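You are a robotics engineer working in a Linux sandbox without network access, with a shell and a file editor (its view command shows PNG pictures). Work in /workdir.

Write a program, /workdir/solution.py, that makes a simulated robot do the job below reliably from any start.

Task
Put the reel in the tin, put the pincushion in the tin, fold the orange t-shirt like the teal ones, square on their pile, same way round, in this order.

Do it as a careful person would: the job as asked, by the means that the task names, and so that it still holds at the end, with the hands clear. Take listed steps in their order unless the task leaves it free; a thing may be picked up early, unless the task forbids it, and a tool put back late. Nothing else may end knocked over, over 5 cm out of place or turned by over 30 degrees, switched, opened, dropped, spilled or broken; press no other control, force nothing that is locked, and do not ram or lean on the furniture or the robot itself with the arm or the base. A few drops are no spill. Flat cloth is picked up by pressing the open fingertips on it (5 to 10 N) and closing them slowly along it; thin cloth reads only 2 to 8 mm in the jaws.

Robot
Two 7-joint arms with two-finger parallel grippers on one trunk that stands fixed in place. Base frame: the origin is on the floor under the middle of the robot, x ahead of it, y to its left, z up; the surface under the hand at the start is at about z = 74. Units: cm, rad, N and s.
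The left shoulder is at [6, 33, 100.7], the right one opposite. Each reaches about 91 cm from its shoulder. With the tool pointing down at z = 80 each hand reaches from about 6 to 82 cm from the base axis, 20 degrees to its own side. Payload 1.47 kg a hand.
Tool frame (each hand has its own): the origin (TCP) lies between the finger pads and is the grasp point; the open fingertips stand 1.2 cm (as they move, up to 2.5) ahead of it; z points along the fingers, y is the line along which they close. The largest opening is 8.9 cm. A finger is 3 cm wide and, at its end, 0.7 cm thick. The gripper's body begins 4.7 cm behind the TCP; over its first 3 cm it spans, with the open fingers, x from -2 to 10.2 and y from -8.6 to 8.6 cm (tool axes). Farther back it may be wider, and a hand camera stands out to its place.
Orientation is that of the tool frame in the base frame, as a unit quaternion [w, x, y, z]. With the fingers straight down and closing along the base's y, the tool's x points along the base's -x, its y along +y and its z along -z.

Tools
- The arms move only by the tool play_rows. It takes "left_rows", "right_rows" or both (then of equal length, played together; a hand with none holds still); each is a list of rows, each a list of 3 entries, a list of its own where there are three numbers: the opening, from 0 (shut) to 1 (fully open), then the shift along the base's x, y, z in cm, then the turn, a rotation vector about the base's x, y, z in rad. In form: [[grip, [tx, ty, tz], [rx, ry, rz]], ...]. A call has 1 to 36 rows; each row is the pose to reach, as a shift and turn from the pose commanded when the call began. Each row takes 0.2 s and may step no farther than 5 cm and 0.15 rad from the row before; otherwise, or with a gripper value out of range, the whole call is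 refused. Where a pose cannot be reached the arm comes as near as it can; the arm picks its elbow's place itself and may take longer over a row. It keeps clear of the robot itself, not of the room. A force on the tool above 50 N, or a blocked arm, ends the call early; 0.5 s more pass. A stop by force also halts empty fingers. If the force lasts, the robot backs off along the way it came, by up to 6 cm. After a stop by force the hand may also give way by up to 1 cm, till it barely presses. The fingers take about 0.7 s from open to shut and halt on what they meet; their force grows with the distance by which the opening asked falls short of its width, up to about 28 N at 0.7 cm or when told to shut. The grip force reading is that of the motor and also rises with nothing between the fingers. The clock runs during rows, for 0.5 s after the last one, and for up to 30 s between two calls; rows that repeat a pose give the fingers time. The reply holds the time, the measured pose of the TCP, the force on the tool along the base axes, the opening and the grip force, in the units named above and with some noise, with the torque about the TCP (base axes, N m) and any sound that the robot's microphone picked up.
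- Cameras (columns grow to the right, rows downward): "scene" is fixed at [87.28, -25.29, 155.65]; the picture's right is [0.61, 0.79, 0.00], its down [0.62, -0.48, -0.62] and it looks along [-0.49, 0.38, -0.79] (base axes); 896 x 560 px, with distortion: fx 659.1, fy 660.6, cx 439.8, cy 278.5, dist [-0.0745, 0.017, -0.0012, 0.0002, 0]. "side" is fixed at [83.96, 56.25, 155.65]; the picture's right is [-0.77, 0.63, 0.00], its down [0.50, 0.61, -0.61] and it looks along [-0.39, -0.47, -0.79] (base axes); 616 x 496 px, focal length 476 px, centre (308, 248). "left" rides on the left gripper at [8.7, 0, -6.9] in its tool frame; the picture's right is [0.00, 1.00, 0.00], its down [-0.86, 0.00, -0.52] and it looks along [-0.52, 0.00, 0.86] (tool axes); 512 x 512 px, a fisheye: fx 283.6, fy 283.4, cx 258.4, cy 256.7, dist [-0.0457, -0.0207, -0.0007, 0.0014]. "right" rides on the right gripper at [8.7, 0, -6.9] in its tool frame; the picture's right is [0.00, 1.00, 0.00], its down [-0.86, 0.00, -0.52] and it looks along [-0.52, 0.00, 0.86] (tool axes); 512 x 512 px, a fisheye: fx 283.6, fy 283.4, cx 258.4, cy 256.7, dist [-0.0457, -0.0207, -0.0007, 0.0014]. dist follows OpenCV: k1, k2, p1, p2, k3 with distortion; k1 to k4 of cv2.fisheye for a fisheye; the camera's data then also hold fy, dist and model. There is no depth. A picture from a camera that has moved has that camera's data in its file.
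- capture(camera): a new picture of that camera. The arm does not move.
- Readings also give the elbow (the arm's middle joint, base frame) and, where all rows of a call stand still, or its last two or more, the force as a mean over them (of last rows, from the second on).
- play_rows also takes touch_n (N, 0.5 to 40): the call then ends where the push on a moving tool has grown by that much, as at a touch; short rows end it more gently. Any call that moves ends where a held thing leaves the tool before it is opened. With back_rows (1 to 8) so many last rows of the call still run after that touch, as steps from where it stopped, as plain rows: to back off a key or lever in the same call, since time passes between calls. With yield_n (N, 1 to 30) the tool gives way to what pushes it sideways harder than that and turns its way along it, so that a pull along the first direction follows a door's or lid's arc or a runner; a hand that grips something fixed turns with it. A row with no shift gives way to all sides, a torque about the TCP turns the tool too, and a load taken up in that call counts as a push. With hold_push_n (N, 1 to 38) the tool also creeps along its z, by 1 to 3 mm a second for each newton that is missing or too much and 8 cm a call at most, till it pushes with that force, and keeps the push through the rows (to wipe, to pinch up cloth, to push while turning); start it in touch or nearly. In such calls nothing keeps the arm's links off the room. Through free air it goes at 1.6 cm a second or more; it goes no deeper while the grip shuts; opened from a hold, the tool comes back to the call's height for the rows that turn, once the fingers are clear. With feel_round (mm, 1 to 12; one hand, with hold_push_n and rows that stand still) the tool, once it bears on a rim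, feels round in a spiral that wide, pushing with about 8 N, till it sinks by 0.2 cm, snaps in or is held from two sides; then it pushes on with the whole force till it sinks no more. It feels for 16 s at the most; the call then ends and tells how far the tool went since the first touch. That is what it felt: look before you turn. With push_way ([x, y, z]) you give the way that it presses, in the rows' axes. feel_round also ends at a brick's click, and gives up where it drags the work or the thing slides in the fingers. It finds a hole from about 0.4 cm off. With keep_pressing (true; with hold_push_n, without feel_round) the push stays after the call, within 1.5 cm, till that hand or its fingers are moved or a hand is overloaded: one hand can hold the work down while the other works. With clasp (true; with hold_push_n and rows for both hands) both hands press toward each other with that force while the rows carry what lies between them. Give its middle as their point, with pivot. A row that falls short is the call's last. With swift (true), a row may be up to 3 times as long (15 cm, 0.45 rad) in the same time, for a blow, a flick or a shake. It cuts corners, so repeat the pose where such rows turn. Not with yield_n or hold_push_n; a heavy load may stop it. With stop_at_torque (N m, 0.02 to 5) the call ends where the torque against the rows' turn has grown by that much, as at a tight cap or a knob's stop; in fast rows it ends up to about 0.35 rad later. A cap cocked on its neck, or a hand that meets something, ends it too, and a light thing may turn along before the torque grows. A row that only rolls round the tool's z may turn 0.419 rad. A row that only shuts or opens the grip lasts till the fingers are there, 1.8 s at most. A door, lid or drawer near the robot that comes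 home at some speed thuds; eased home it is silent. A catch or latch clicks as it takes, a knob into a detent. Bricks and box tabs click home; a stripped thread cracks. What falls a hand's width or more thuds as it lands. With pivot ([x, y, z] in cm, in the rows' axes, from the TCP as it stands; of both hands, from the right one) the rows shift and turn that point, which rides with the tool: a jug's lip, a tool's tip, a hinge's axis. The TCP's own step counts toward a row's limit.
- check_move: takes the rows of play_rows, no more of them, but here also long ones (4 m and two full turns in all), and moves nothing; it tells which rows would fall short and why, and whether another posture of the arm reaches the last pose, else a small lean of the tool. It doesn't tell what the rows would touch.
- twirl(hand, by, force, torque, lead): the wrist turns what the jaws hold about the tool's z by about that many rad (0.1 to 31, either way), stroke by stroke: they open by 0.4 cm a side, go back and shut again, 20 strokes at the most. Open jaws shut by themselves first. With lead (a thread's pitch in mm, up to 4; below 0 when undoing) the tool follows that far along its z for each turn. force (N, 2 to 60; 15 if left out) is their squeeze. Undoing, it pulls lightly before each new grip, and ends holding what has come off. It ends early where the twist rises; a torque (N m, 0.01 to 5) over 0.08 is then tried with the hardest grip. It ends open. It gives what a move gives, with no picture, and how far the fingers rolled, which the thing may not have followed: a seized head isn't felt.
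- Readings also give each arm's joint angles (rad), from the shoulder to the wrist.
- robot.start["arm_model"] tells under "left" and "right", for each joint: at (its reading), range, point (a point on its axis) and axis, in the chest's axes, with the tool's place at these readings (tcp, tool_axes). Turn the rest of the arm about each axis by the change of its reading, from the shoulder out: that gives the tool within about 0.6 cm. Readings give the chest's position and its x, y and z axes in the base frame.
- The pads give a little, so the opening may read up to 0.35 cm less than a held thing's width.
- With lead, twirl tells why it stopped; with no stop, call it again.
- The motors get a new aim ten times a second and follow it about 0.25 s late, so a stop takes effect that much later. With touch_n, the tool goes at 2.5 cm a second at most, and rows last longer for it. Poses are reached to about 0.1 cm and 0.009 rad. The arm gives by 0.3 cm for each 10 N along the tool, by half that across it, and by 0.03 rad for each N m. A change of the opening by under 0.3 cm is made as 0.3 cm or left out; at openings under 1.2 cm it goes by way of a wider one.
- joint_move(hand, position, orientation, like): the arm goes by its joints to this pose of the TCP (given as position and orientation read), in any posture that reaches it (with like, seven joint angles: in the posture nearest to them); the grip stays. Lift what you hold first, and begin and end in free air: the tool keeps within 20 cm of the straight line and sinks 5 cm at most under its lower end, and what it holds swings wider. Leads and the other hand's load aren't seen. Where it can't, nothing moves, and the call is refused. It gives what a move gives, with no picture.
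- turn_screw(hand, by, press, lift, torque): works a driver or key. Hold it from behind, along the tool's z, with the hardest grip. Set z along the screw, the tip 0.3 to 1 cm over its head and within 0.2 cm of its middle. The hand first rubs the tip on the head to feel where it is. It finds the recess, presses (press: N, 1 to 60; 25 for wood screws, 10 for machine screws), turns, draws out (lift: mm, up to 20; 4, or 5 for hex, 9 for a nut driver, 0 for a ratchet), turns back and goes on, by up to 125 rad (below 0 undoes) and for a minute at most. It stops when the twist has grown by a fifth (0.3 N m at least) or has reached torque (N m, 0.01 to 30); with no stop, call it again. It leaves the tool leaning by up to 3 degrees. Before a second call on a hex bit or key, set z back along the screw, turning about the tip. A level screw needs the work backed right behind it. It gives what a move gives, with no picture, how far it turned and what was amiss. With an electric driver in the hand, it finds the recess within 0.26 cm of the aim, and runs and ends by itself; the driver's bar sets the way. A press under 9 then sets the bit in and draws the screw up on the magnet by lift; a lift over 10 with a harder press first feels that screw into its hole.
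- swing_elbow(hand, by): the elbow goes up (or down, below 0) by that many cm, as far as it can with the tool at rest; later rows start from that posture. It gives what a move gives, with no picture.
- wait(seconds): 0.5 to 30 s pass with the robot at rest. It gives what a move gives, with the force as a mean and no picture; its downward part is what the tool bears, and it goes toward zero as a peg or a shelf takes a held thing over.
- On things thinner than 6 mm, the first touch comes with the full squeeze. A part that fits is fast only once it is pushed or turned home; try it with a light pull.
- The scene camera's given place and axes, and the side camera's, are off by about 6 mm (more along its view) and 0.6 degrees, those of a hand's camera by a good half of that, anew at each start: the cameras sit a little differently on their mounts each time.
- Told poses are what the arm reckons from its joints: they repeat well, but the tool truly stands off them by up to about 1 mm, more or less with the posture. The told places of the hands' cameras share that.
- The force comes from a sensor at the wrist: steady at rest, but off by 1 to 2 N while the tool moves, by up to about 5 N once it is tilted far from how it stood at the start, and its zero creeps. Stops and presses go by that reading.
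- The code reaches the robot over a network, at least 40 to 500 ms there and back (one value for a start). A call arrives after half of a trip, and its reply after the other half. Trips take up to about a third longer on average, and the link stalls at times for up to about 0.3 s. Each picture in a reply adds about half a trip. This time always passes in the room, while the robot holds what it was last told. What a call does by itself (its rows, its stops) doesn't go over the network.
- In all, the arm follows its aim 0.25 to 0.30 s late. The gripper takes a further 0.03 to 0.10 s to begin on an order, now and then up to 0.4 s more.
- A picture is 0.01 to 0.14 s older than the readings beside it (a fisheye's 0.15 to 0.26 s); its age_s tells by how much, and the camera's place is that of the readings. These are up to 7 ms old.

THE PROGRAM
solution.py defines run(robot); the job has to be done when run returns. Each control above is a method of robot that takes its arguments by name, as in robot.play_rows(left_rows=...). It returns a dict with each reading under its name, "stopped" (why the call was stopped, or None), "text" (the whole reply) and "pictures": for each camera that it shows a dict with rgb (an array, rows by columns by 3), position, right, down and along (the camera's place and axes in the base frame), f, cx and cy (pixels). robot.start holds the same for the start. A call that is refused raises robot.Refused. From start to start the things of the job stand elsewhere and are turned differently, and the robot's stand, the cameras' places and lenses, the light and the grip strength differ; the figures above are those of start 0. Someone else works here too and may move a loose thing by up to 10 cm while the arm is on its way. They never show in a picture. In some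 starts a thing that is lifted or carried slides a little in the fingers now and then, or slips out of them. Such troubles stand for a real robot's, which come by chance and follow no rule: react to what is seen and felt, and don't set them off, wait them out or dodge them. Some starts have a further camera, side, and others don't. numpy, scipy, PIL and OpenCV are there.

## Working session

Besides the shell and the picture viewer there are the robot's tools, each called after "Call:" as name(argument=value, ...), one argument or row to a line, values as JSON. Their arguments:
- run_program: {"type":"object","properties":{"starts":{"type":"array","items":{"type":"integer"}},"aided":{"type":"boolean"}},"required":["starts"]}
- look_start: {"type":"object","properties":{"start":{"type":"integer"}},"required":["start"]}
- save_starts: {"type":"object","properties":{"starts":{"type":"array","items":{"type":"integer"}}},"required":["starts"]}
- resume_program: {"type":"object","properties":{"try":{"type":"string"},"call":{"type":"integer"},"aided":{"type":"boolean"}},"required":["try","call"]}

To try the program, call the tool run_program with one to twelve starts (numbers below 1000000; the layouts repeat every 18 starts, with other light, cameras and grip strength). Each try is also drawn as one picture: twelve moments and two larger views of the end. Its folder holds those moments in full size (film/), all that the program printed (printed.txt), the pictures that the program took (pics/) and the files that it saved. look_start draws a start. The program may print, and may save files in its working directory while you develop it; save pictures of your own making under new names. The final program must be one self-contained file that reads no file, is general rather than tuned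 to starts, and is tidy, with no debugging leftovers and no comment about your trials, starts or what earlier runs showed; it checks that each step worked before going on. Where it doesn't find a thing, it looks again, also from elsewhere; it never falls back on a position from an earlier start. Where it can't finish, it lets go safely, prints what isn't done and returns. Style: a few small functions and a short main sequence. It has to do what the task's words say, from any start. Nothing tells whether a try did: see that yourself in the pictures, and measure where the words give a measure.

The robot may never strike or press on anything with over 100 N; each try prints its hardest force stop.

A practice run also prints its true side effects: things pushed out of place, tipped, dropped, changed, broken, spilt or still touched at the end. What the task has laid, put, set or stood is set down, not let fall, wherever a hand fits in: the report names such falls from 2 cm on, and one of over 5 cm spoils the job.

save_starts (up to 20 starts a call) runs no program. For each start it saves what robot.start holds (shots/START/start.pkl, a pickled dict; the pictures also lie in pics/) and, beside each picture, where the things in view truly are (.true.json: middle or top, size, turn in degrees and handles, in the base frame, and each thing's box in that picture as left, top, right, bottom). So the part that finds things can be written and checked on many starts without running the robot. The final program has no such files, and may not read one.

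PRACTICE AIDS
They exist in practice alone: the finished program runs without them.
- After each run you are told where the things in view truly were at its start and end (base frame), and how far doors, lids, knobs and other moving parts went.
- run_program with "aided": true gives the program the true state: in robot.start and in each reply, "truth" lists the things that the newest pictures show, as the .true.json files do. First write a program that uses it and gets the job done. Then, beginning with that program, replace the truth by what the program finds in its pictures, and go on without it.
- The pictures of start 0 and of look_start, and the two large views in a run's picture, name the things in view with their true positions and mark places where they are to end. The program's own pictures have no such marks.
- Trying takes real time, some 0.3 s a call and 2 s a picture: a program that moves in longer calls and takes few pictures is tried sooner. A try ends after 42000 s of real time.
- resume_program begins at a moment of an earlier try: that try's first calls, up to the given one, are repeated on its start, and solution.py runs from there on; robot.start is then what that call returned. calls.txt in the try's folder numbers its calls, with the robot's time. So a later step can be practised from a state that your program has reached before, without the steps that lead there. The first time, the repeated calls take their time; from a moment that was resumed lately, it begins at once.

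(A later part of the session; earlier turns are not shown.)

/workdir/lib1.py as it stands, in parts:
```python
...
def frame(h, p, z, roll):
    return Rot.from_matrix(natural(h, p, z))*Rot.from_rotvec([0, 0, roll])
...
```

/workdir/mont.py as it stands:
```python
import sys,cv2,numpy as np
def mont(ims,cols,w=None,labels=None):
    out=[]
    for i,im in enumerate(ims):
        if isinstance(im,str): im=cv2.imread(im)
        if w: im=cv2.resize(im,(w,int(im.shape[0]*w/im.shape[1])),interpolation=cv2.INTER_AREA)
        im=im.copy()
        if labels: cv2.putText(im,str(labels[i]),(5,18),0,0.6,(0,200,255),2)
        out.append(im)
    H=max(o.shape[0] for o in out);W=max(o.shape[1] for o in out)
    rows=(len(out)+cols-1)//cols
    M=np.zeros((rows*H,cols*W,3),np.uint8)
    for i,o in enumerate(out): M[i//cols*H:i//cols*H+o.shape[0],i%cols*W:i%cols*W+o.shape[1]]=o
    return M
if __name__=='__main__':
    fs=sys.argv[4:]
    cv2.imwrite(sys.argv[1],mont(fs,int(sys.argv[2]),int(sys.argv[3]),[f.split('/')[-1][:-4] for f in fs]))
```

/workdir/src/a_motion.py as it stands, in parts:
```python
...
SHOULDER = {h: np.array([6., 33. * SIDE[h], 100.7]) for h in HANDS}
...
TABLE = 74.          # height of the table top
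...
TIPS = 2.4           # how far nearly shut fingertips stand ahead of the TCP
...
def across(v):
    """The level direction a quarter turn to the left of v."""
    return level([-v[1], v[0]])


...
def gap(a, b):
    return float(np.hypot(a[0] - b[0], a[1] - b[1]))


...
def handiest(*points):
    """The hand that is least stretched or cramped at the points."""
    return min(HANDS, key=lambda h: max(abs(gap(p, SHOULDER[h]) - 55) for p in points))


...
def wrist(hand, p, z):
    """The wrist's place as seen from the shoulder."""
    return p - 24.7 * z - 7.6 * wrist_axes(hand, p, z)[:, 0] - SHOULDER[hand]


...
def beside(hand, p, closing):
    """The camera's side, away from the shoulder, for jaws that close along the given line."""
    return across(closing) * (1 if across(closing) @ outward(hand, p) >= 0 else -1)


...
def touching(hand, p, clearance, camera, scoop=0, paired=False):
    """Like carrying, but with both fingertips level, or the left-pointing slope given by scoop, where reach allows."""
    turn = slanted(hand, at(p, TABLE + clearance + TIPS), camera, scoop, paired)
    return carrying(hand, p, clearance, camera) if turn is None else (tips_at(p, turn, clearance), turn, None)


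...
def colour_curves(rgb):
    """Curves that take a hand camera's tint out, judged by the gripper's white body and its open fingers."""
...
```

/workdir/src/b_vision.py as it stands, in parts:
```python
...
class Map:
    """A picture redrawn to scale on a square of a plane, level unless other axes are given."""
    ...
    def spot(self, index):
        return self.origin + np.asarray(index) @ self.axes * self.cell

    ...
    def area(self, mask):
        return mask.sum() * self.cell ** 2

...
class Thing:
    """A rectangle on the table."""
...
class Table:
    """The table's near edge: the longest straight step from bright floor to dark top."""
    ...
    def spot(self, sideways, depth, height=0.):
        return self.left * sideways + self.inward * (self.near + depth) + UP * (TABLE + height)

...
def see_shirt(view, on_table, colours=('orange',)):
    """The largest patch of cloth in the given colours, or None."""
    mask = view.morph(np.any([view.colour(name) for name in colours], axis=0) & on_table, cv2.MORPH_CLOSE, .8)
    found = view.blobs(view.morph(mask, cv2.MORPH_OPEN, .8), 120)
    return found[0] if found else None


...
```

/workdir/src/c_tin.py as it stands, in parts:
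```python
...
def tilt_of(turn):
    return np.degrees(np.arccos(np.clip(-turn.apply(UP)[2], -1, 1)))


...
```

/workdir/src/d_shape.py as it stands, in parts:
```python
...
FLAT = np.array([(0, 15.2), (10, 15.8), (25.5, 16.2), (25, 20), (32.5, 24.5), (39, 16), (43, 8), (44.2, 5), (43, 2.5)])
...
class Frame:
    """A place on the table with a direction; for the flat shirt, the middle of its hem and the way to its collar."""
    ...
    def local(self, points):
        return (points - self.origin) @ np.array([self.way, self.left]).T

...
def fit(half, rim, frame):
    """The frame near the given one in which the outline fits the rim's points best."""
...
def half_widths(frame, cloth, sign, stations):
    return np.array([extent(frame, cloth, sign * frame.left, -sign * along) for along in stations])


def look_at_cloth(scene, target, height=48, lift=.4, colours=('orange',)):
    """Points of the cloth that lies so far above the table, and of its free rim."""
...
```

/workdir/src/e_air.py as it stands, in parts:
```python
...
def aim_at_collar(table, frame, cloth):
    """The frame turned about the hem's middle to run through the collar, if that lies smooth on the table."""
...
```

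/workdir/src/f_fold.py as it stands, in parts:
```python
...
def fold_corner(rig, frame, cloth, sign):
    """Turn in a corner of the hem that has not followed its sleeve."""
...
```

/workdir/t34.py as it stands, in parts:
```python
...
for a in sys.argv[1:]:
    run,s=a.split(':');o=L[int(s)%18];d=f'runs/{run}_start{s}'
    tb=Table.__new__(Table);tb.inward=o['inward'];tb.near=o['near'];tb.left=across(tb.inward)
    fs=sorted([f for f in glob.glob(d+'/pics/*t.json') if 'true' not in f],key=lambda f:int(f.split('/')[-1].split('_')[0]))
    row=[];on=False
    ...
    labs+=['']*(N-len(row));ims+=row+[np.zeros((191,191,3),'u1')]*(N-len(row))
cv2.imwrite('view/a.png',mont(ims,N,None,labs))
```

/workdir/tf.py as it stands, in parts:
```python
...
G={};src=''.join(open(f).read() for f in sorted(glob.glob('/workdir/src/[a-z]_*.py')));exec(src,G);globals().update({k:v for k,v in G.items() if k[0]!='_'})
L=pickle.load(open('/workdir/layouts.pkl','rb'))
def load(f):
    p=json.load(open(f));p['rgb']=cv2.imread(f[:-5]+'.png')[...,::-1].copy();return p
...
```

Call:
run_program(
  starts=[234,235,236,237,238,239,240,241,242,243,244,245],
)

```text
start 234: the program ran to its end; ended at 352 s after 171 calls; force stops 0; side effects: none; picture: runs/029_start234/film.png
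truly, at the start (base frame, cm): reel middle [50.7, 7.6, 75.5], turned -60.0 degrees; mending tin top [57.6, 35.3, 74.4], turned -57.0 degrees; pincushion middle [48.1, -13.1, 75.6], turned 76.0 degrees; orange t-shirt middle [64.8, -6.5, 76.6], its own corners (two of the hem, then the upper outer ends) [[66.3, -7.7, 74.1], [64.6, -1.2, 74.1], [63.5, 2.9, 74.5], [69.1, -15.4, 74.1]], the middle of its top edge [67.9, 4.5, 74.1], 24% lying open; tin middle [57.6, 35.3, 75.7], turned -57.0 degrees
truly, at the end (base frame, cm): reel middle [55.6, 33.9, 75.9], turned -57.0 degrees; mending tin top [57.7, 35.3, 74.4], turned -57.0 degrees; pincushion middle [60.1, 36.8, 76.0], turned 157.0 degrees; orange t-shirt middle [76.8, -36.8, 79.3], its own corners (two of the hem, then the upper outer ends) [[83.2, -31.5, 78.8], [84.5, -35.1, 78.8], [80.6, -35.0, 78.7], [83.8, -37.6, 80.0]], the middle of its top edge [86.2, -30.7, 78.3], 29% lying open

start 235: the program ran to its end; ended at 513 s after 208 calls; force stops 0; side effects: none; picture: runs/029_start235/film.png
truly, at the start (base frame, cm): reel middle [49.8, 26.4, 75.5], turned -36.0 degrees; mending tin top [59.5, 43.6, 74.4], turned -48.0 degrees; pincushion middle [53.9, -17.9, 75.6], turned 157.0 degrees; orange t-shirt middle [59.5, 6.0, 76.6], its own corners (two of the hem, then the upper outer ends) [[61.1, 4.9, 74.1], [59.1, 11.3, 74.1], [57.8, 15.3, 74.5], [64.3, -2.7, 74.1]], the middle of its top edge [62.2, 17.2, 74.1], 23% lying open; tin middle [59.5, 43.6, 75.7], turned -48.0 degrees
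truly, at the end (base frame, cm): reel middle [57.8, 41.6, 75.9], turned -48.0 degrees; mending tin top [59.6, 43.6, 74.4], turned -48.0 degrees; pincushion middle [61.8, 45.3, 76.0], turned -106.0 degrees; orange t-shirt middle [80.7, 7.2, 75.8], its own corners (two of the hem, then the upper outer ends) [[86.5, -14.0, 75.2], [83.1, -7.9, 74.1], [76.7, 13.4, 74.1], [88.5, 11.6, 74.2]], the middle of its top edge [74.4, 19.3, 74.4], 26% lying open
Not done: fold the shirt onto the pile (the shirt is out of reach).

start 236: the program ran to its end; ended at 436 s after 199 calls; force stops 0; side effects: none; picture: runs/029_start236/film.png
truly, at the start (base frame, cm): reel middle [61.8, -15.5, 75.5], turned -164.0 degrees; mending tin top [76.4, -19.0, 74.4], turned 63.0 degrees; pincushion middle [43.1, -32.5, 75.6], turned 130.0 degrees; orange t-shirt middle [60.2, -41.2, 76.6], its own corners (two of the hem, then the upper outer ends) [[60.9, -43.0, 74.1], [62.6, -36.5, 74.1], [63.7, -32.4, 74.5], [59.7, -51.1, 74.1]], the middle of its top edge [68.3, -33.0, 74.1], 24% lying open; folded teal t-shirt middle [43.5, -75.6, 77.1], turned -165.0 degrees; folded teal t-shirt middle [43.1, -76.3, 75.0], turned -168.0 degrees
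truly, at the end (base frame, cm): reel middle [75.1, -14.7, 75.9], turned 64.0 degrees; mending tin top [76.7, -18.3, 74.4], turned 64.0 degrees; pincushion middle [79.4, -18.8, 76.0], turned 101.0 degrees; orange t-shirt middle [43.8, -73.6, 79.5], its own corners (two of the hem, then the upper outer ends) [[47.6, -80.2, 78.9], [41.3, -82.2, 78.6], [43.6, -80.2, 78.7], [47.7, -72.6, 79.0]], the middle of its top edge [50.1, -84.0, 77.5], 29% lying open

start 237: the program ran to its end; ended at 354 s after 186 calls; force stops 1, the hardest at 50 N; side effects: none; picture: runs/029_start237/film.png
truly, at the start (base frame, cm): reel middle [61.2, 46.0, 75.5], turned -117.0 degrees; mending tin top [64.0, 59.9, 74.4], turned 62.0 degrees; pincushion middle [48.2, 16.1, 75.6], turned -102.0 degrees; orange t-shirt middle [70.2, 22.0, 76.6], its own corners (two of the hem, then the upper outer ends) [[71.7, 20.8, 74.1], [70.4, 27.4, 74.1], [69.6, 31.5, 74.5], [73.9, 12.9, 74.1]], the middle of its top edge [74.1, 32.9, 74.1], 24% lying open; folded teal t-shirt middle [73.3, -0.4, 77.1], turned -70.0 degrees; folded teal t-shirt middle [74.6, -0.5, 75.0], turned -73.0 degrees
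truly, at the end (base frame, cm): reel middle [61.6, 61.6, 75.9], turned 62.0 degrees; mending tin top [64.0, 59.9, 74.4], turned 62.0 degrees; pincushion middle [66.8, 58.7, 76.0], turned -107.0 degrees; orange t-shirt middle [72.0, -2.3, 79.4], its own corners (two of the hem, then the upper outer ends) [[78.5, 1.7, 79.5], [79.6, -2.2, 78.9], [76.6, -5.3, 79.0], [69.9, 2.1, 79.0]], the middle of its top edge [83.5, 1.4, 78.3], 28% lying open

start 238: the program ran to its end; ended at 453 s after 208 calls; force stops 0; side effects: none; picture: runs/029_start238/film.png
truly, at the start (base frame, cm): reel middle [71.8, -35.7, 75.5], turned 11.0 degrees; mending tin top [74.6, -16.7, 74.4], turned -87.0 degrees; pincushion middle [41.1, -47.3, 75.6], turned 77.0 degrees; orange t-shirt middle [57.5, -54.3, 76.6], its own corners (two of the hem, then the upper outer ends) [[58.1, -56.2, 74.1], [60.6, -50.0, 74.1], [62.1, -46.0, 74.5], [55.6, -64.1, 74.1]], the middle of its top edge [66.7, -47.4, 74.1], 24% lying open; tin middle [74.6, -16.7, 75.7], turned -87.0 degrees
truly, at the end (base frame, cm): reel middle [71.5, -14.8, 75.9], turned 98.0 degrees; mending tin top [74.9, -16.0, 74.4], turned -86.0 degrees; pincushion middle [77.6, -16.0, 76.0], turned 102.0 degrees; orange t-shirt middle [46.8, -78.1, 79.6], its own corners (two of the hem, then the upper outer ends) [[50.1, -84.5, 79.8], [48.4, -84.9, 79.1], [46.8, -79.4, 79.6], [52.7, -81.8, 79.8]], the middle of its top edge [51.8, -88.3, 78.3], 27% lying open

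start 239: the program ran to its end; ended at 347 s after 187 calls; force stops 0; side effects: none; picture: runs/029_start239/film.png
truly, at the start (base frame, cm): reel middle [56.3, 12.7, 75.5], turned 171.0 degrees; mending tin top [69.9, 34.1, 74.4], turned -158.0 degrees; pincushion middle [60.6, -5.0, 75.6], turned 107.0 degrees; orange t-shirt middle [75.4, 12.3, 76.6], its own corners (two of the hem, then the upper outer ends) [[77.3, 12.4, 74.1], [71.9, 16.3, 74.1], [68.4, 18.8, 74.5], [84.4, 8.2, 74.1]], the middle of its top edge [70.8, 22.9, 74.1], 24% lying open; tin middle [69.9, 34.1, 75.7], turned -158.0 degrees
truly, at the end (base frame, cm): reel middle [71.7, 32.0, 75.9], turned -159.0 degrees; mending tin top [70.5, 34.5, 74.4], turned -158.0 degrees; pincushion middle [69.6, 38.1, 76.0], turned 75.0 degrees; orange t-shirt middle [78.6, -21.0, 79.3], its own corners (two of the hem, then the upper outer ends) [[85.8, -17.3, 79.2], [87.3, -19.9, 78.8], [75.8, -33.9, 76.9], [76.4, -11.3, 77.2]], the middle of its top edge [91.2, -18.5, 78.0], 32% lying open

start 240: the program ran to its end; ended at 374 s after 186 calls; force stops 0; side effects: none; picture: runs/029_start240/film.png
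truly, at the start (base frame, cm): reel middle [56.4, 30.9, 75.5], turned 159.0 degrees; mending tin top [53.6, 16.2, 74.4], turned -92.0 degrees; pincushion middle [60.6, -36.5, 75.6], turned -68.0 degrees; orange t-shirt middle [68.4, -8.5, 76.6], its own corners (two of the hem, then the upper outer ends) [[70.0, -9.5, 74.1], [67.8, -3.2, 74.1], [66.5, 0.8, 74.5], [73.3, -17.1, 74.1]], the middle of its top edge [70.8, 2.7, 74.1], 24% lying open
truly, at the end (base frame, cm): reel middle [49.7, 18.3, 75.9], turned 95.0 degrees; mending tin top [53.6, 16.7, 74.4], turned -91.0 degrees; pincushion middle [56.3, 17.0, 76.0], turned -65.0 degrees; orange t-shirt middle [77.1, -35.8, 79.6], its own corners (two of the hem, then the upper outer ends) [[84.5, -33.4, 78.4], [84.7, -38.0, 79.2], [80.3, -41.5, 79.2], [78.5, -35.4, 79.2]], the middle of its top edge [87.0, -35.9, 78.3], 28% lying open

start 241: the program ran to its end; ended at 408 s after 189 calls; force stops 0; side effects: none; picture: runs/029_start241/film.png
truly, at the start (base frame, cm): reel middle [51.0, 28.7, 75.5], turned 43.0 degrees; mending tin top [54.7, 47.5, 74.4], turned -63.0 degrees; pincushion middle [48.4, -28.3, 75.6], turned -25.0 degrees; orange t-shirt middle [62.7, 9.2, 76.6], its own corners (two of the hem, then the upper outer ends) [[64.4, 8.4, 74.1], [61.3, 14.3, 74.1], [59.2, 18.0, 74.5], [68.9, 1.5, 74.1]], the middle of its top edge [63.2, 20.7, 74.1], 24% lying open; tin middle [54.7, 47.5, 75.7], turned -63.0 degrees; folded teal t-shirt middle [69.1, -16.2, 77.1], turned -110.0 degrees; folded teal t-shirt middle [69.6, -16.9, 75.0], turned -113.0 degrees
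truly, at the end (base frame, cm): reel middle [52.3, 46.6, 75.9], turned 117.0 degrees; mending tin top [54.7, 47.5, 74.4], turned -63.0 degrees; pincushion middle [57.3, 49.0, 76.0], turned 59.0 degrees; orange t-shirt middle [67.7, -15.9, 79.4], its own corners (two of the hem, then the upper outer ends) [[74.7, -15.5, 79.1], [74.7, -18.0, 79.5], [68.7, -22.7, 79.1], [74.1, -17.7, 79.7]], the middle of its top edge [78.6, -19.0, 78.5], 29% lying open

start 242: the program ran to its end; ended at 413 s after 186 calls; force stops 0; side effects: none; picture: runs/029_start242/film.png
truly, at the start (base frame, cm): reel middle [61.9, 41.8, 75.5], turned -68.0 degrees; mending tin top [60.4, 58.0, 74.4], turned 94.0 degrees; pincushion middle [57.5, 9.3, 75.6], turned 101.0 degrees; orange t-shirt middle [78.4, 22.1, 76.6], its own corners (two of the hem, then the upper outer ends) [[80.3, 22.2, 74.1], [74.9, 26.2, 74.1], [71.5, 28.7, 74.5], [87.3, 17.8, 74.1]], the middle of its top edge [73.9, 32.7, 74.1], 24% lying open; tin middle [60.4, 58.0, 75.7], turned 94.0 degrees
truly, at the end (base frame, cm): reel middle [57.5, 58.4, 75.9], turned 94.0 degrees; mending tin top [60.5, 58.1, 74.4], turned 94.0 degrees; pincushion middle [63.4, 58.7, 76.0], turned 128.0 degrees; orange t-shirt middle [75.2, -4.5, 79.4], its own corners (two of the hem, then the upper outer ends) [[81.6, 0.9, 78.9], [83.1, -3.8, 79.3], [80.2, -10.6, 78.9], [76.5, -1.0, 79.1]], the middle of its top edge [85.6, -0.4, 78.3], 29% lying open

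start 243: the program ran to its end; ended at 426 s after 175 calls; force stops 0; side effects: none; picture: runs/029_start243/film.png
truly, at the start (base frame, cm): reel middle [56.4, 5.2, 75.5], turned -156.0 degrees; mending tin top [76.8, 24.8, 74.4], turned -76.0 degrees; pincushion middle [50.7, -24.4, 75.6], turned -67.0 degrees; orange t-shirt middle [69.3, -17.7, 76.6], its own corners (two of the hem, then the upper outer ends) [[71.1, -18.0, 74.1], [66.8, -12.9, 74.1], [64.0, -9.7, 74.5], [77.1, -23.8, 74.1]], the middle of its top edge [67.3, -6.3, 74.1], 24% lying open
truly, at the end (base frame, cm): reel middle [74.3, 24.5, 75.9], turned 103.0 degrees; mending tin top [76.8, 24.8, 74.4], turned -76.0 degrees; pincushion middle [79.9, 25.8, 76.0], turned 0.0 degrees; orange t-shirt middle [63.3, -41.8, 79.5], its own corners (two of the hem, then the upper outer ends) [[69.3, -39.0, 79.3], [70.6, -42.6, 78.8], [67.1, -41.7, 79.8], [64.7, -39.7, 80.8]], the middle of its top edge [74.5, -38.8, 77.8], 29% lying open

start 244: the program ran to its end; ended at 350 s after 187 calls; force stops 0; side effects: none; picture: runs/029_start244/film.png
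truly, at the start (base frame, cm): reel middle [56.6, 22.7, 75.5], turned 9.0 degrees; mending tin top [65.3, 52.8, 74.4], turned -82.0 degrees; pincushion middle [55.7, 4.4, 75.6], turned -2.0 degrees; orange t-shirt middle [72.2, 21.5, 76.6], its own corners (two of the hem, then the upper outer ends) [[74.1, 21.1, 74.1], [69.7, 26.2, 74.1], [66.9, 29.3, 74.5], [80.0, 15.4, 74.1]], the middle of its top edge [70.1, 32.7, 74.1], 24% lying open; tin middle [65.3, 52.8, 75.7], turned -82.0 degrees
truly, at the end (base frame, cm): reel middle [62.6, 52.7, 75.9], turned -82.0 degrees; mending tin top [65.4, 52.9, 74.4], turned -82.0 degrees; pincushion middle [68.3, 53.6, 76.0], turned 42.0 degrees; orange t-shirt middle [73.5, -20.5, 79.5], its own corners (two of the hem, then the upper outer ends) [[81.2, -16.3, 79.3], [79.0, -19.7, 79.1], [76.0, -22.7, 79.1], [77.8, -18.0, 78.9]], the middle of its top edge [85.1, -21.5, 78.3], 30% lying open

start 245: the program ran to its end; ended at 354 s after 199 calls; force stops 0; side effects: none; picture: runs/029_start245/film.png
truly, at the start (base frame, cm): reel middle [60.6, -30.7, 75.5], turned 53.0 degrees; mending tin top [71.3, -22.1, 74.4], turned 60.0 degrees; pincushion middle [30.5, -47.6, 75.6], turned -128.0 degrees; orange t-shirt middle [55.4, -46.8, 76.6], its own corners (two of the hem, then the upper outer ends) [[56.1, -48.6, 74.1], [58.3, -42.2, 74.1], [59.7, -38.3, 74.5], [54.0, -56.6, 74.1]], the middle of its top edge [64.3, -39.4, 74.1], 24% lying open; folded teal t-shirt middle [37.5, -73.2, 77.1], turned -143.0 degrees; tin middle [71.3, -22.1, 75.7], turned 60.0 degrees; folded teal t-shirt middle [37.0, -74.9, 75.0], turned -146.0 degrees
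truly, at the end (base frame, cm): reel middle [70.1, -18.4, 75.9], turned 60.0 degrees; mending tin top [71.6, -21.6, 74.4], turned 60.0 degrees; pincushion middle [75.1, -23.3, 76.0], turned -131.0 degrees; orange t-shirt middle [37.3, -72.1, 79.5], its own corners (two of the hem, then the upper outer ends) [[42.6, -75.9, 79.4], [41.1, -81.1, 78.4], [40.0, -76.3, 78.6], [38.5, -69.6, 79.0]], the middle of its top edge [44.9, -79.4, 78.4], 27% lying open
```

```bash
cd /workdir && cmp solution.py old/final029.py && python3 fin.py view/a.png 029 234 235 236 237 238 239 240 241 242 243 244 245 && echo ok
```

```text
ok
```

View /workdir/view/a.png

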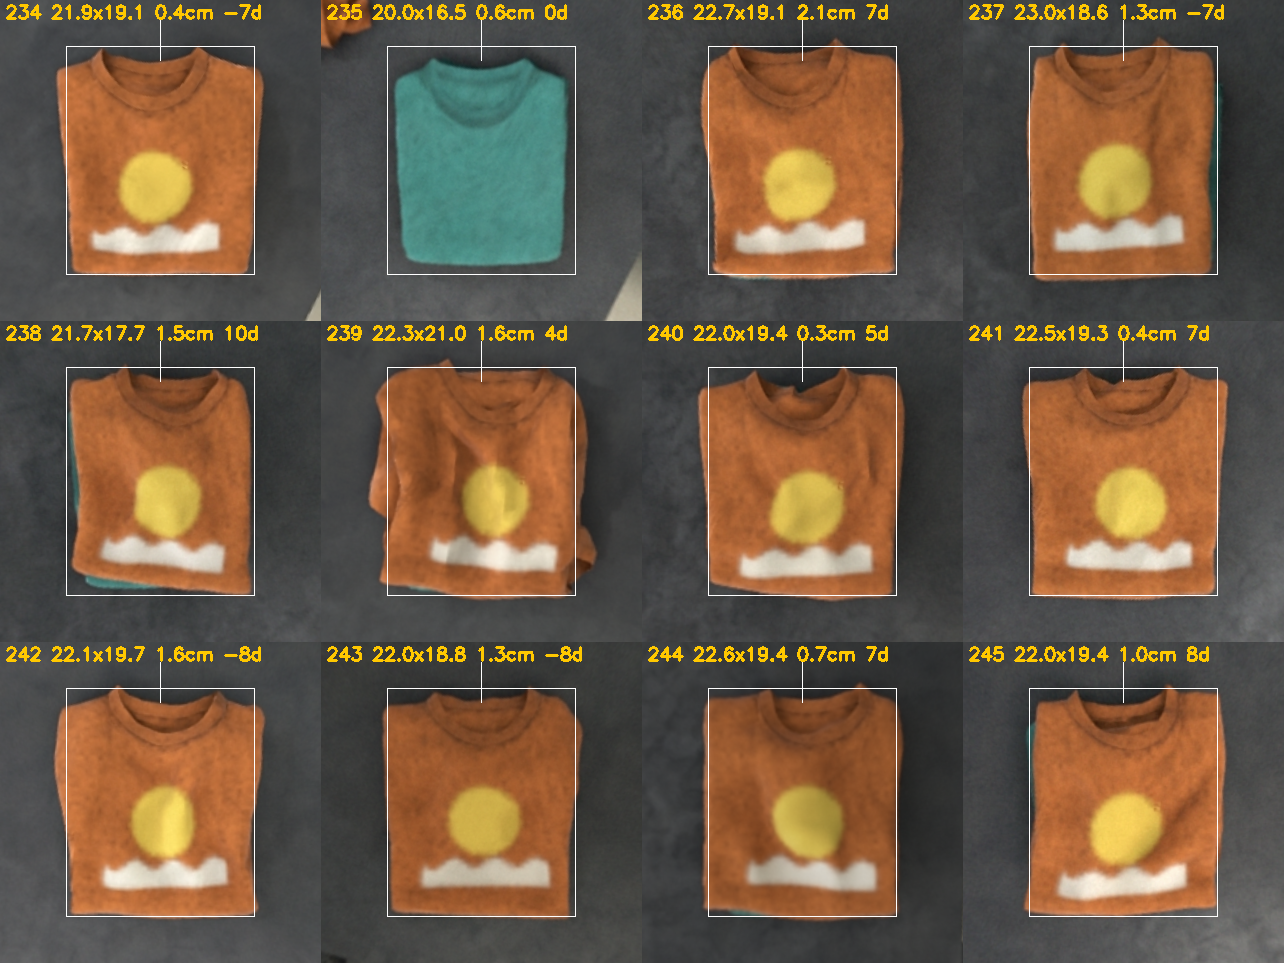

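```bash
cd /workdir && sed -i 's/;N=7/;N=int(__import__("os").environ.get("N",7))/; s/mont(ims,N,/mont(ims,7,/' t34.py && N=14 python3 t34.py 029:235 029:239 029:237 && grep -n -i 'stop' runs/029_start237/calls.txt | cut -c1-250 | head; sed -n 1,3p runs/029_start237/calls.txt | cut -c1-250; ls runs/029_start235/pics | grep png | tr '\n' ' '
```

```text
1 3.7 s joint_move
2 7.3 s joint_move
3 7.4 s capture
000_left.png 000_right.png 000_scene.png 000_side.png 004_left.png 005_right.png 007_left.png 009_left.png 012_left.png 013_left.png 015_left.png 022_left.png 031_left.png 033_left.png 035_left.png 038_right.png 041_left.png 042_left.png 044_left.png 051_left.png 060_left.png 062_left.png 064_right.png 067_right.png 069_left.png 071_left.png 074_left.png 081_right.png 083_right.png 091_right.png 102_right.png 119_right.png 126_right.png 134_right.png 141_right.png 148_right.png 155_right.png 162_right.png 169_right.png 176_right.png 178_right.png 181_right.png 189_right.png 191_right.png 197_right.png 199_right.png 205_right.png 207_right.png 213_right.png 216_right.png 224_right.png 226_right.png 231_right.png 240_right.png 245_left.png 247_right.png 249_left.png 
```

View /workdir/view/a.png

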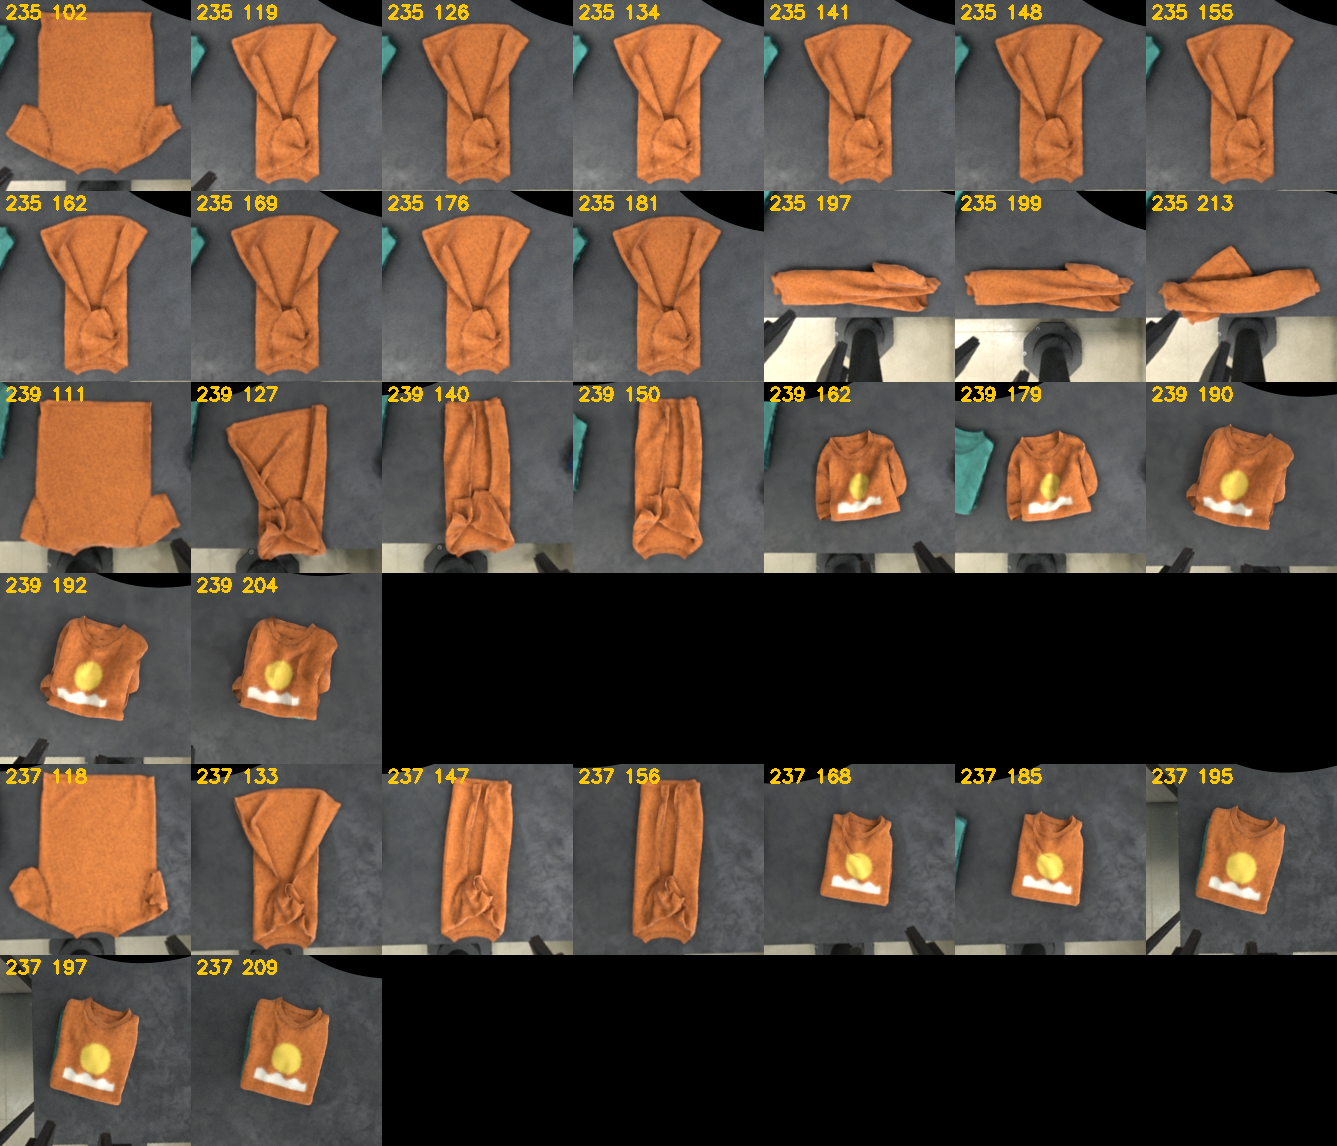

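View /workdir/runs/029_start235/film.png

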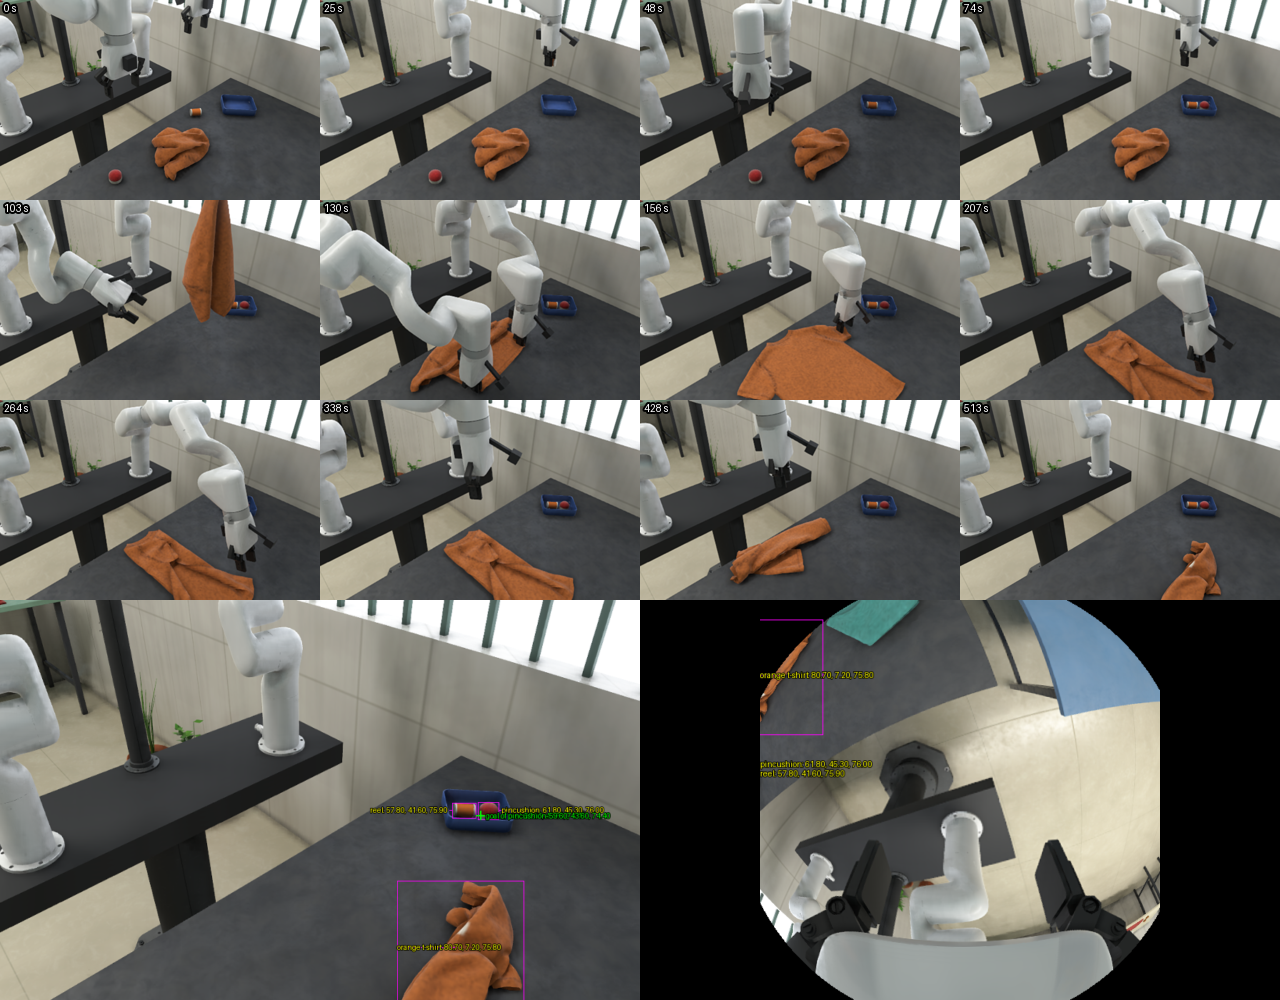

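```bash
cd /workdir && cat tf.py | head -30; cat t28.py; awk '$2>170 && $2<225' runs/029_start235/calls.txt | tr '\n' ';'; echo; cat runs/029_start237/printed.txt; ls runs/029_start237 runs/029_start237/film | head -40
```

```text
"""tf.py out pattern... : flat pictures with the fitted outline"""
import sys,os,glob,json,pickle,numpy as np,cv2,re
from mont import mont
G={};src=''.join(open(f).read() for f in sorted(glob.glob('/workdir/src/[a-z]_*.py')));exec(src,G);globals().update({k:v for k,v in G.items() if k[0]!='_'})
L=pickle.load(open('/workdir/layouts.pkl','rb'))
def load(f):
    p=json.load(open(f));p['rgb']=cv2.imread(f[:-5]+'.png')[...,::-1].copy();return p
class Sc:
    def view(s,*a):return s.picture
def flats(pats):
  for d in sum([sorted(glob.glob('/workdir/runs/'+p)) for p in pats],[]):
    s=int(d.split('start')[1]);o=L[s%18];fs=sorted(glob.glob(d+'/c[0-9]*t.json'))
    ms=[f for f in fs if 'lay_out' in ' '.join(json.load(open(f))['who'])]
    if not ms: continue
    p=load(ms[-1]);T=p['truth']
    if not T: continue
    sc=Sc();sc.picture=p;tb=sc.table=Table.__new__(Table);tb.inward=o['inward'];tb.left=across(tb.inward);tb.near=o['near'];sc.last={'tin':Thing(np.array([0,0,0.]),tb.inward,1,1)}
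    oc=np.array(T['own_corners']);h=(oc[0]+oc[1])/2;tf=Frame(h,np.array(T['neck'])-h)
    cloth,rim=look_at_cloth(sc,tf.spot(22))
    yield s,sc,p,T,tf,cloth,rim
if __name__=='__main__':
  ims=[];labs=[]
  for s,sc,p,T,tf,cloth,rim in flats(sys.argv[2:]):
    fr=fit(FLAT,rim,tf)
    if 'aim_at_collar' in G: fr=aim_at_collar(fr,cloth)
    v=Map(p,at(fr.spot(21),74.4),28,.25,rows=fr.way,columns=fr.left);im=v.rgb[...,::-1].copy()
    px=lambda q:tuple(((np.array(q)-v.origin)@v.axes.T/v.cell).astype(int)[::-1].tolist())
    ol=np.concatenate([FLAT,FLAT[::-1]*(1,-1)])
    cv2.polylines(im,[np.array([px(fr.spot(*q)) for q in ol])],True,(255,255,255),1)
    cv2.line(im,px(fr.spot(30)),px(fr.spot(48)),(255,255,255),1);cv2.circle(im,px(T['neck']),3,(255,0,0),-1)
from tf import *
import types
def all_flats():
  for d in sorted(glob.glob('/workdir/runs/01[6-9]_start*')+glob.glob('/workdir/runs/02[3-9]_start*')):
    s=int(d.split('start')[1]);o=L[s%18]
    if not os.path.exists(d+'/log.txt'): continue
    last=None
    for l in open(d+'/log.txt'):
        if ' pic c' in l: last=l.split()[2]
        if l.startswith('M flat'):
            m=re.search(r'(True|False) \(s(\S+) d(\S+) a(\S+)\)',l)
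            p=load(f'{d}/{last}.json');h=last.split('_')[1]
            p['rgb']=cv2.LUT(p['rgb'],colour_curves(load(d+'/pics/000_'+h+'.json')['rgb']))
            tb=Table.__new__(Table);tb.inward=o['inward'];tb.near=o['near'];tb.left=across(tb.inward)
            yield d[14:],p,tb,Frame(tb.spot(float(m[2]),float(m[3])),turned(tb.inward,float(m[4]))),m[1]
  for a in '112:106 148:106 130:132'.split():
    s,n=a.split(':');d=f'/workdir/runs/025_start{s}';o=L[4]
    fs=sorted([f for f in glob.glob(d+'/pics/*_right.json') if 'true' not in f],key=lambda f:int(f.split('/')[-1].split('_')[0]))
    tb=Table.__new__(Table);tb.inward=o['inward'];tb.near=o['near'];tb.left=across(tb.inward)
    for f in fs[8:]:
        p=load(f);p['jaws']=4.4;p['rgb']=cv2.LUT(p['rgb'],colour_curves(load(fs[0])['rgb']))
        v=Map(p,tb.spot(15,22,.4),40,.4);m=see_shirt(v,v.seen)
        if m is not None and v.area(m)>1050 and p['position'][2]>112 and p['along'][2]<-.9: break
    yield d[14:],p,tb,Frame(tb.spot(38,23),-tb.left),'?'
if __name__=='__main__':
  for name,p,tb,lane,was in all_flats():
    sc=types.SimpleNamespace(table=tb,picture=p,view=lambda *a:p,last={'tin':Thing(np.array([0,0,77.]),np.array([0,1.,0]),1,1)})
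    cloth,rim=look_at_cloth(sc,lane.spot(24));fr=fit(FLAT,rim,lane);q=fr.local(rim)
    pc=lambda m:np.percentile(np.abs(outside(FLAT,q[m])),85).round(1) if m.sum() else -1
    m=(q[:,0]>5)&(q[:,0]<19)
    print(name,was,lies_flat(sc,fr,cloth,rim),'all',pc(q[:,0]<22),'sides',pc(m),m.sum(),'hem',round(-extent(fr,cloth,-fr.way,0,2),1),'sl',*[half_widths(fr,cloth,s,range(24,37)).max().round(1) for s in(1,-1)],'sh',*[round(extent(fr,cloth,fr.way,s,2)) for s in(-6,6)])
89 171.0 s play_rows;90 172.4 s play_rows;91 176.3 s play_rows;92 178.4 s play_rows;93 181.3 s play_rows;94 181.5 s capture;95 188.1 s play_rows;96 189.6 s play_rows;97 191.1 s play_rows;98 193.6 s play_rows;99 199.9 s play_rows;100 200.1 s capture;101 206.7 s play_rows;102 208.2 s play_rows;103 209.7 s play_rows;104 212.7 s play_rows;105 218.9 s play_rows;106 219.1 s capture;
runs/029_start237:
calls.txt
film
film.png
pics
printed.txt
solution.py

runs/029_start237/film:
00_0s.png
01_21s.png
02_39s.png
03_65s.png
04_89s.png
05_110s.png
06_132s.png
07_165s.png
08_205s.png
09_256s.png
10_303s.png
11_354s.png
```

```bash
cd /workdir && cat > t35.py <<'E'
"""t35.py RUN:start ... : replay of the side folds' aims from the pictures"""
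from tf import *
import types
def replay(a):
    run,s=a.split(':');o=L[int(s)%18];d=f'runs/{run}_start{s}'
    tb=Table.__new__(Table);tb.inward=o['inward'];tb.near=o['near'];tb.left=across(tb.inward)
    fs=sorted([f for f in glob.glob(d+'/pics/*t.json') if 'true' not in f],key=lambda f:int(f.split('/')[-1].split('_')[0]))
    fr=None
    for f in fs[8:]:
        p=load(f);p['jaws']=4.4;h=f[:-5].split('_')[-1];p['rgb']=cv2.LUT(p['rgb'],colour_curves(load([x for x in fs if h in x][0])['rgb']))
        if p['along'][2]>-.6: continue
        c=np.array(p['position'])+np.array(p['along'])*(p['position'][2]-74.6)/-p['along'][2]
        v=Map(p,c,40,.4);m=see_shirt(v,v.seen)
        if m is None: continue
        sc=types.SimpleNamespace(table=tb,picture=p,view=lambda *a:p,last={'tin':Thing(np.array([0,0,77.]),np.array([0,1.,0]),1,1)})
        if v.area(m)>1080:
            cloth,rim=look_at_cloth(sc,c);way=-tb.left if int(s)%18 in(2,4,11) else -tb.inward
            fr=fit(FLAT,rim,Frame(cloth.mean(0)-22*way,way));fr=aim_at_collar(tb,fr,cloth)
            yield f,'flat',fr,cloth,sc
        elif fr is not None:
            cloth,_=look_at_cloth(sc,fr.spot(22),46,.7)
            yield f,'strip',fr,cloth,sc
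if __name__=='__main__':
  for a in sys.argv[1:]:
    k=0
    for f,kind,fr,cloth,sc in replay(a):
        if kind=='flat': print(a,'flat hem at',fr.origin.round(1),'sleeves',[half_widths(fr,cloth,s,range(24,37)).max().round(1) for s in(1,-1)]);k=0;continue
        k+=1
        if k>int(os.environ.get('K',1)): continue
        for sign in(-1,1):
            if half_widths(fr,cloth,sign,range(1,10)).max()>11.2:
                def ti(rig,frame,edge,end,lift):
                    inward=-np.sign(frame.local(edge)[1])*frame.left;start=edge+3*inward;hand=handiest(start,start+.3*(end-start));cam=beside(hand,(start+end)/2,inward)
                    p,t,_=touching(hand,start,-.05,cam);x,y,z=t.as_matrix().T
                    print('  ',f.split('/')[-1][:3],sign,hand,'edge',frame.local(edge).round(1),'r %.0f'%gap(start,SHOULDER[hand]),'tilt %.0f'%tilt_of(t),'x %.2f y %.2f'%(x[2],y[2]*np.sign(y@inward)),'tip clearance %.2f'%((p+TIPS*z)[2]-TABLE),'wrist %.1f'%np.linalg.norm(wrist(hand,p,z)))
                G['turn_in']=ti;fold_corner(None,fr,cloth,sign)
E
K=4 python3 t35.py 029:235; python3 t35.py 029:{234,237,239,240,241,242,243,244,236,238,245} 025:{147,149,150,151,152,153,154}
```

```text
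029:235 flat hem at [88.6 -0.4 74. ] sleeves [np.float64(24.6), np.float64(23.2)]
   119 -1 left edge [  6.4 -13.4] r 80 tilt 27 x 0.45 y -0.00 tip clearance 0.31 wrist 61.3
   119 1 right edge [ 7.  14.6] r 78 tilt 21 x 0.36 y 0.00 tip clearance 0.24 wrist 62.1
   126 -1 left edge [  7.  -13.6] r 79 tilt 24 x 0.41 y -0.00 tip clearance 0.28 wrist 61.7
   126 1 right edge [ 7.2 14.6] r 78 tilt 21 x 0.36 y 0.00 tip clearance 0.24 wrist 61.9
   134 -1 left edge [  7.2 -14. ] r 79 tilt 24 x 0.41 y -0.00 tip clearance 0.28 wrist 61.4
   134 1 right edge [ 7.  14.4] r 78 tilt 21 x 0.36 y 0.00 tip clearance 0.24 wrist 62.2
   141 -1 left edge [  6.8 -14. ] r 79 tilt 24 x 0.41 y -0.00 tip clearance 0.28 wrist 61.7
   141 1 right edge [ 7.2 14.6] r 78 tilt 21 x 0.36 y 0.00 tip clearance 0.24 wrist 61.9
029:234 flat hem at [87.8 -1.1 74. ] sleeves [np.float64(24.6), np.float64(24.0)]
   120 -1 left edge [  7.2 -14.6] r 78 tilt 21 x 0.36 y -0.00 tip clearance 0.24 wrist 61.6
   120 1 right edge [ 5.8 14.1] r 79 tilt 24 x 0.41 y 0.00 tip clearance 0.28 wrist 61.5
029:237 flat hem at [87.1 12.4 74. ] sleeves [np.float64(24.0), np.float64(19.6)]
   133 -1 left edge [  6.9 -13.8] r 75 tilt 12 x 0.21 y -0.00 tip clearance 0.12 wrist 61.6
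   133 1 left edge [ 5.9 14.4] r 82 tilt 39 x 0.63 y 0.00 tip clearance 0.45 wrist 61.7
029:239 flat hem at [86.9 11.1 74. ] sleeves [np.float64(19.3), np.float64(24.0)]
   127 -1 left edge [  1.9 -11.7] r 80 tilt 27 x 0.45 y -0.00 tip clearance 0.31 wrist 61.3
   127 1 left edge [ 8.2 15.2] r 81 tilt 33 x 0.54 y 0.00 tip clearance 0.39 wrist 61.5
029:240 flat hem at [88.1 -4.6 74. ] sleeves [np.float64(24.3), np.float64(23.7)]
   128 1 right edge [ 6.9 13.7] r 77 tilt 18 x 0.31 y 0.00 tip clearance 0.20 wrist 62.0
029:241 flat hem at [88.3  1.3 74. ] sleeves [np.float64(24.9), np.float64(23.7)]
   138 -1 left edge [  6.5 -14.5] r 78 tilt 21 x 0.36 y -0.00 tip clearance 0.24 wrist 62.0
   138 1 right edge [ 7.7 14.7] r 78 tilt 21 x 0.36 y 0.00 tip clearance 0.24 wrist 61.8
029:242 flat hem at [86.2 13.1 74. ] sleeves [np.float64(21.2), np.float64(23.7)]
   137 -1 left edge [  5.7 -14.8] r 74 tilt 12 x 0.21 y -0.00 tip clearance 0.12 wrist 61.5
   137 1 left edge [ 6.5 14.4] r 81 tilt 33 x 0.54 y 0.00 tip clearance 0.39 wrist 61.5
029:243 flat hem at [88.2 -6.4 74. ] sleeves [np.float64(24.8), np.float64(20.6)]
   127 -1 left edge [  4.9 -15.3] r 82 tilt 36 x 0.59 y 0.00 tip clearance 0.42 wrist 61.4
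   127 1 right edge [ 6.7 12.7] r 77 tilt 18 x 0.31 y -0.00 tip clearance 0.20 wrist 62.0
029:244 flat hem at [88.9  7.6 74. ] sleeves [np.float64(25.2), np.float64(24.1)]
   136 -1 left edge [  3.4 -11. ] r 81 tilt 30 x 0.50 y -0.00 tip clearance 0.35 wrist 61.8
   136 1 right edge [ 6.9 13.9] r 82 tilt 36 x 0.59 y 0.00 tip clearance 0.42 wrist 61.4
029:236 flat hem at [ 81.5 -20.4  74. ] sleeves [np.float64(20.2), np.float64(21.3)]
   133 -1 right edge [  6.8 -14.8] r 64 tilt 0 x 0.00 y 0.00 tip clearance -0.05 wrist 56.3
   133 1 right edge [ 4.4 13. ] r 80 tilt 42 x 0.67 y -0.10 tip clearance 0.56 wrist 61.9
029:238 flat hem at [ 81.7 -21.7  74. ] sleeves [np.float64(22.1), np.float64(22.4)]
   143 -1 right edge [  9.8 -14.7] r 62 tilt 0 x 0.00 y 0.00 tip clearance -0.05 wrist 54.2
   143 1 right edge [ 7.3 15.1] r 79 tilt 39 x 0.63 y 0.00 tip clearance 0.45 wrist 61.8
029:245 flat hem at [ 81.7 -21.6  74. ] sleeves [np.float64(20.9), np.float64(19.8)]
   131 -1 right edge [  8.  -16.4] r 62 tilt 0 x 0.00 y 0.00 tip clearance -0.05 wrist 54.8
   131 1 right edge [ 4.4 11.9] r 79 tilt 36 x 0.59 y 0.00 tip clearance 0.42 wrist 61.8
025:147 flat hem at [86.7 11.6 74. ] sleeves [np.float64(25.6), np.float64(22.4)]
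   135 -1 left edge [  4.7 -13.3] r 76 tilt 15 x 0.26 y -0.00 tip clearance 0.16 wrist 62.0
   135 1 left edge [ 6.9 15.4] r 82 tilt 42 x 0.67 y 0.00 tip clearance 0.49 wrist 61.7
025:149 flat hem at [87.6  9.7 74. ] sleeves [np.float64(20.2), np.float64(24.3)]
   125 -1 left edge [  3.2 -11.2] r 80 tilt 24 x 0.41 y -0.00 tip clearance 0.28 wrist 62.0
   125 1 left edge [ 8.9 15.3] r 81 tilt 36 x 0.59 y 0.00 tip clearance 0.42 wrist 61.8
025:150 flat hem at [88.2 -4.6 74. ] sleeves [np.float64(25.4), np.float64(25.2)]
   127 -1 left edge [  5.7 -14.9] r 81 tilt 30 x 0.50 y -0.00 tip clearance 0.35 wrist 61.6
   127 1 right edge [ 5.9 14.3] r 78 tilt 21 x 0.36 y 0.00 tip clearance 0.24 wrist 61.8
025:151 flat hem at [88.2  0.3 74. ] sleeves [np.float64(22.7), np.float64(23.3)]
   135 -1 left edge [  5.8 -15. ] r 79 tilt 24 x 0.41 y -0.00 tip clearance 0.28 wrist 61.7
   135 1 right edge [ 3.3 12.4] r 82 tilt 36 x 0.59 y 0.00 tip clearance 0.42 wrist 61.6
025:152 flat hem at [85.9 13.6 74. ] sleeves [np.float64(19.8), np.float64(24.1)]
   132 -1 left edge [  5.9 -14.3] r 74 tilt 9 x 0.16 y -0.00 tip clearance 0.08 wrist 62.2
   132 1 left edge [ 5.9 15.2] r 81 tilt 36 x 0.59 y 0.00 tip clearance 0.42 wrist 61.5
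025:153 flat hem at [88.1 -6.4 74. ] sleeves [np.float64(25.2), np.float64(22.3)]
   125 -1 left edge [  1.2 -11.4] r 87 tilt 46 x 0.67 y 0.27 tip clearance 0.67 wrist 61.1
   125 1 right edge [ 6.9 13.5] r 77 tilt 18 x 0.31 y 0.00 tip clearance 0.20 wrist 61.8
025:154 flat hem at [87.7  9.4 74. ] sleeves [np.float64(23.1), np.float64(23.9)]
   135 -1 left edge [  5.7 -14.4] r 77 tilt 15 x 0.26 y -0.00 tip clearance 0.16 wrist 62.4
   135 1 right edge [ 6.3 14.4] r 82 tilt 36 x 0.59 y 0.00 tip clearance 0.42 wrist 61.4
```

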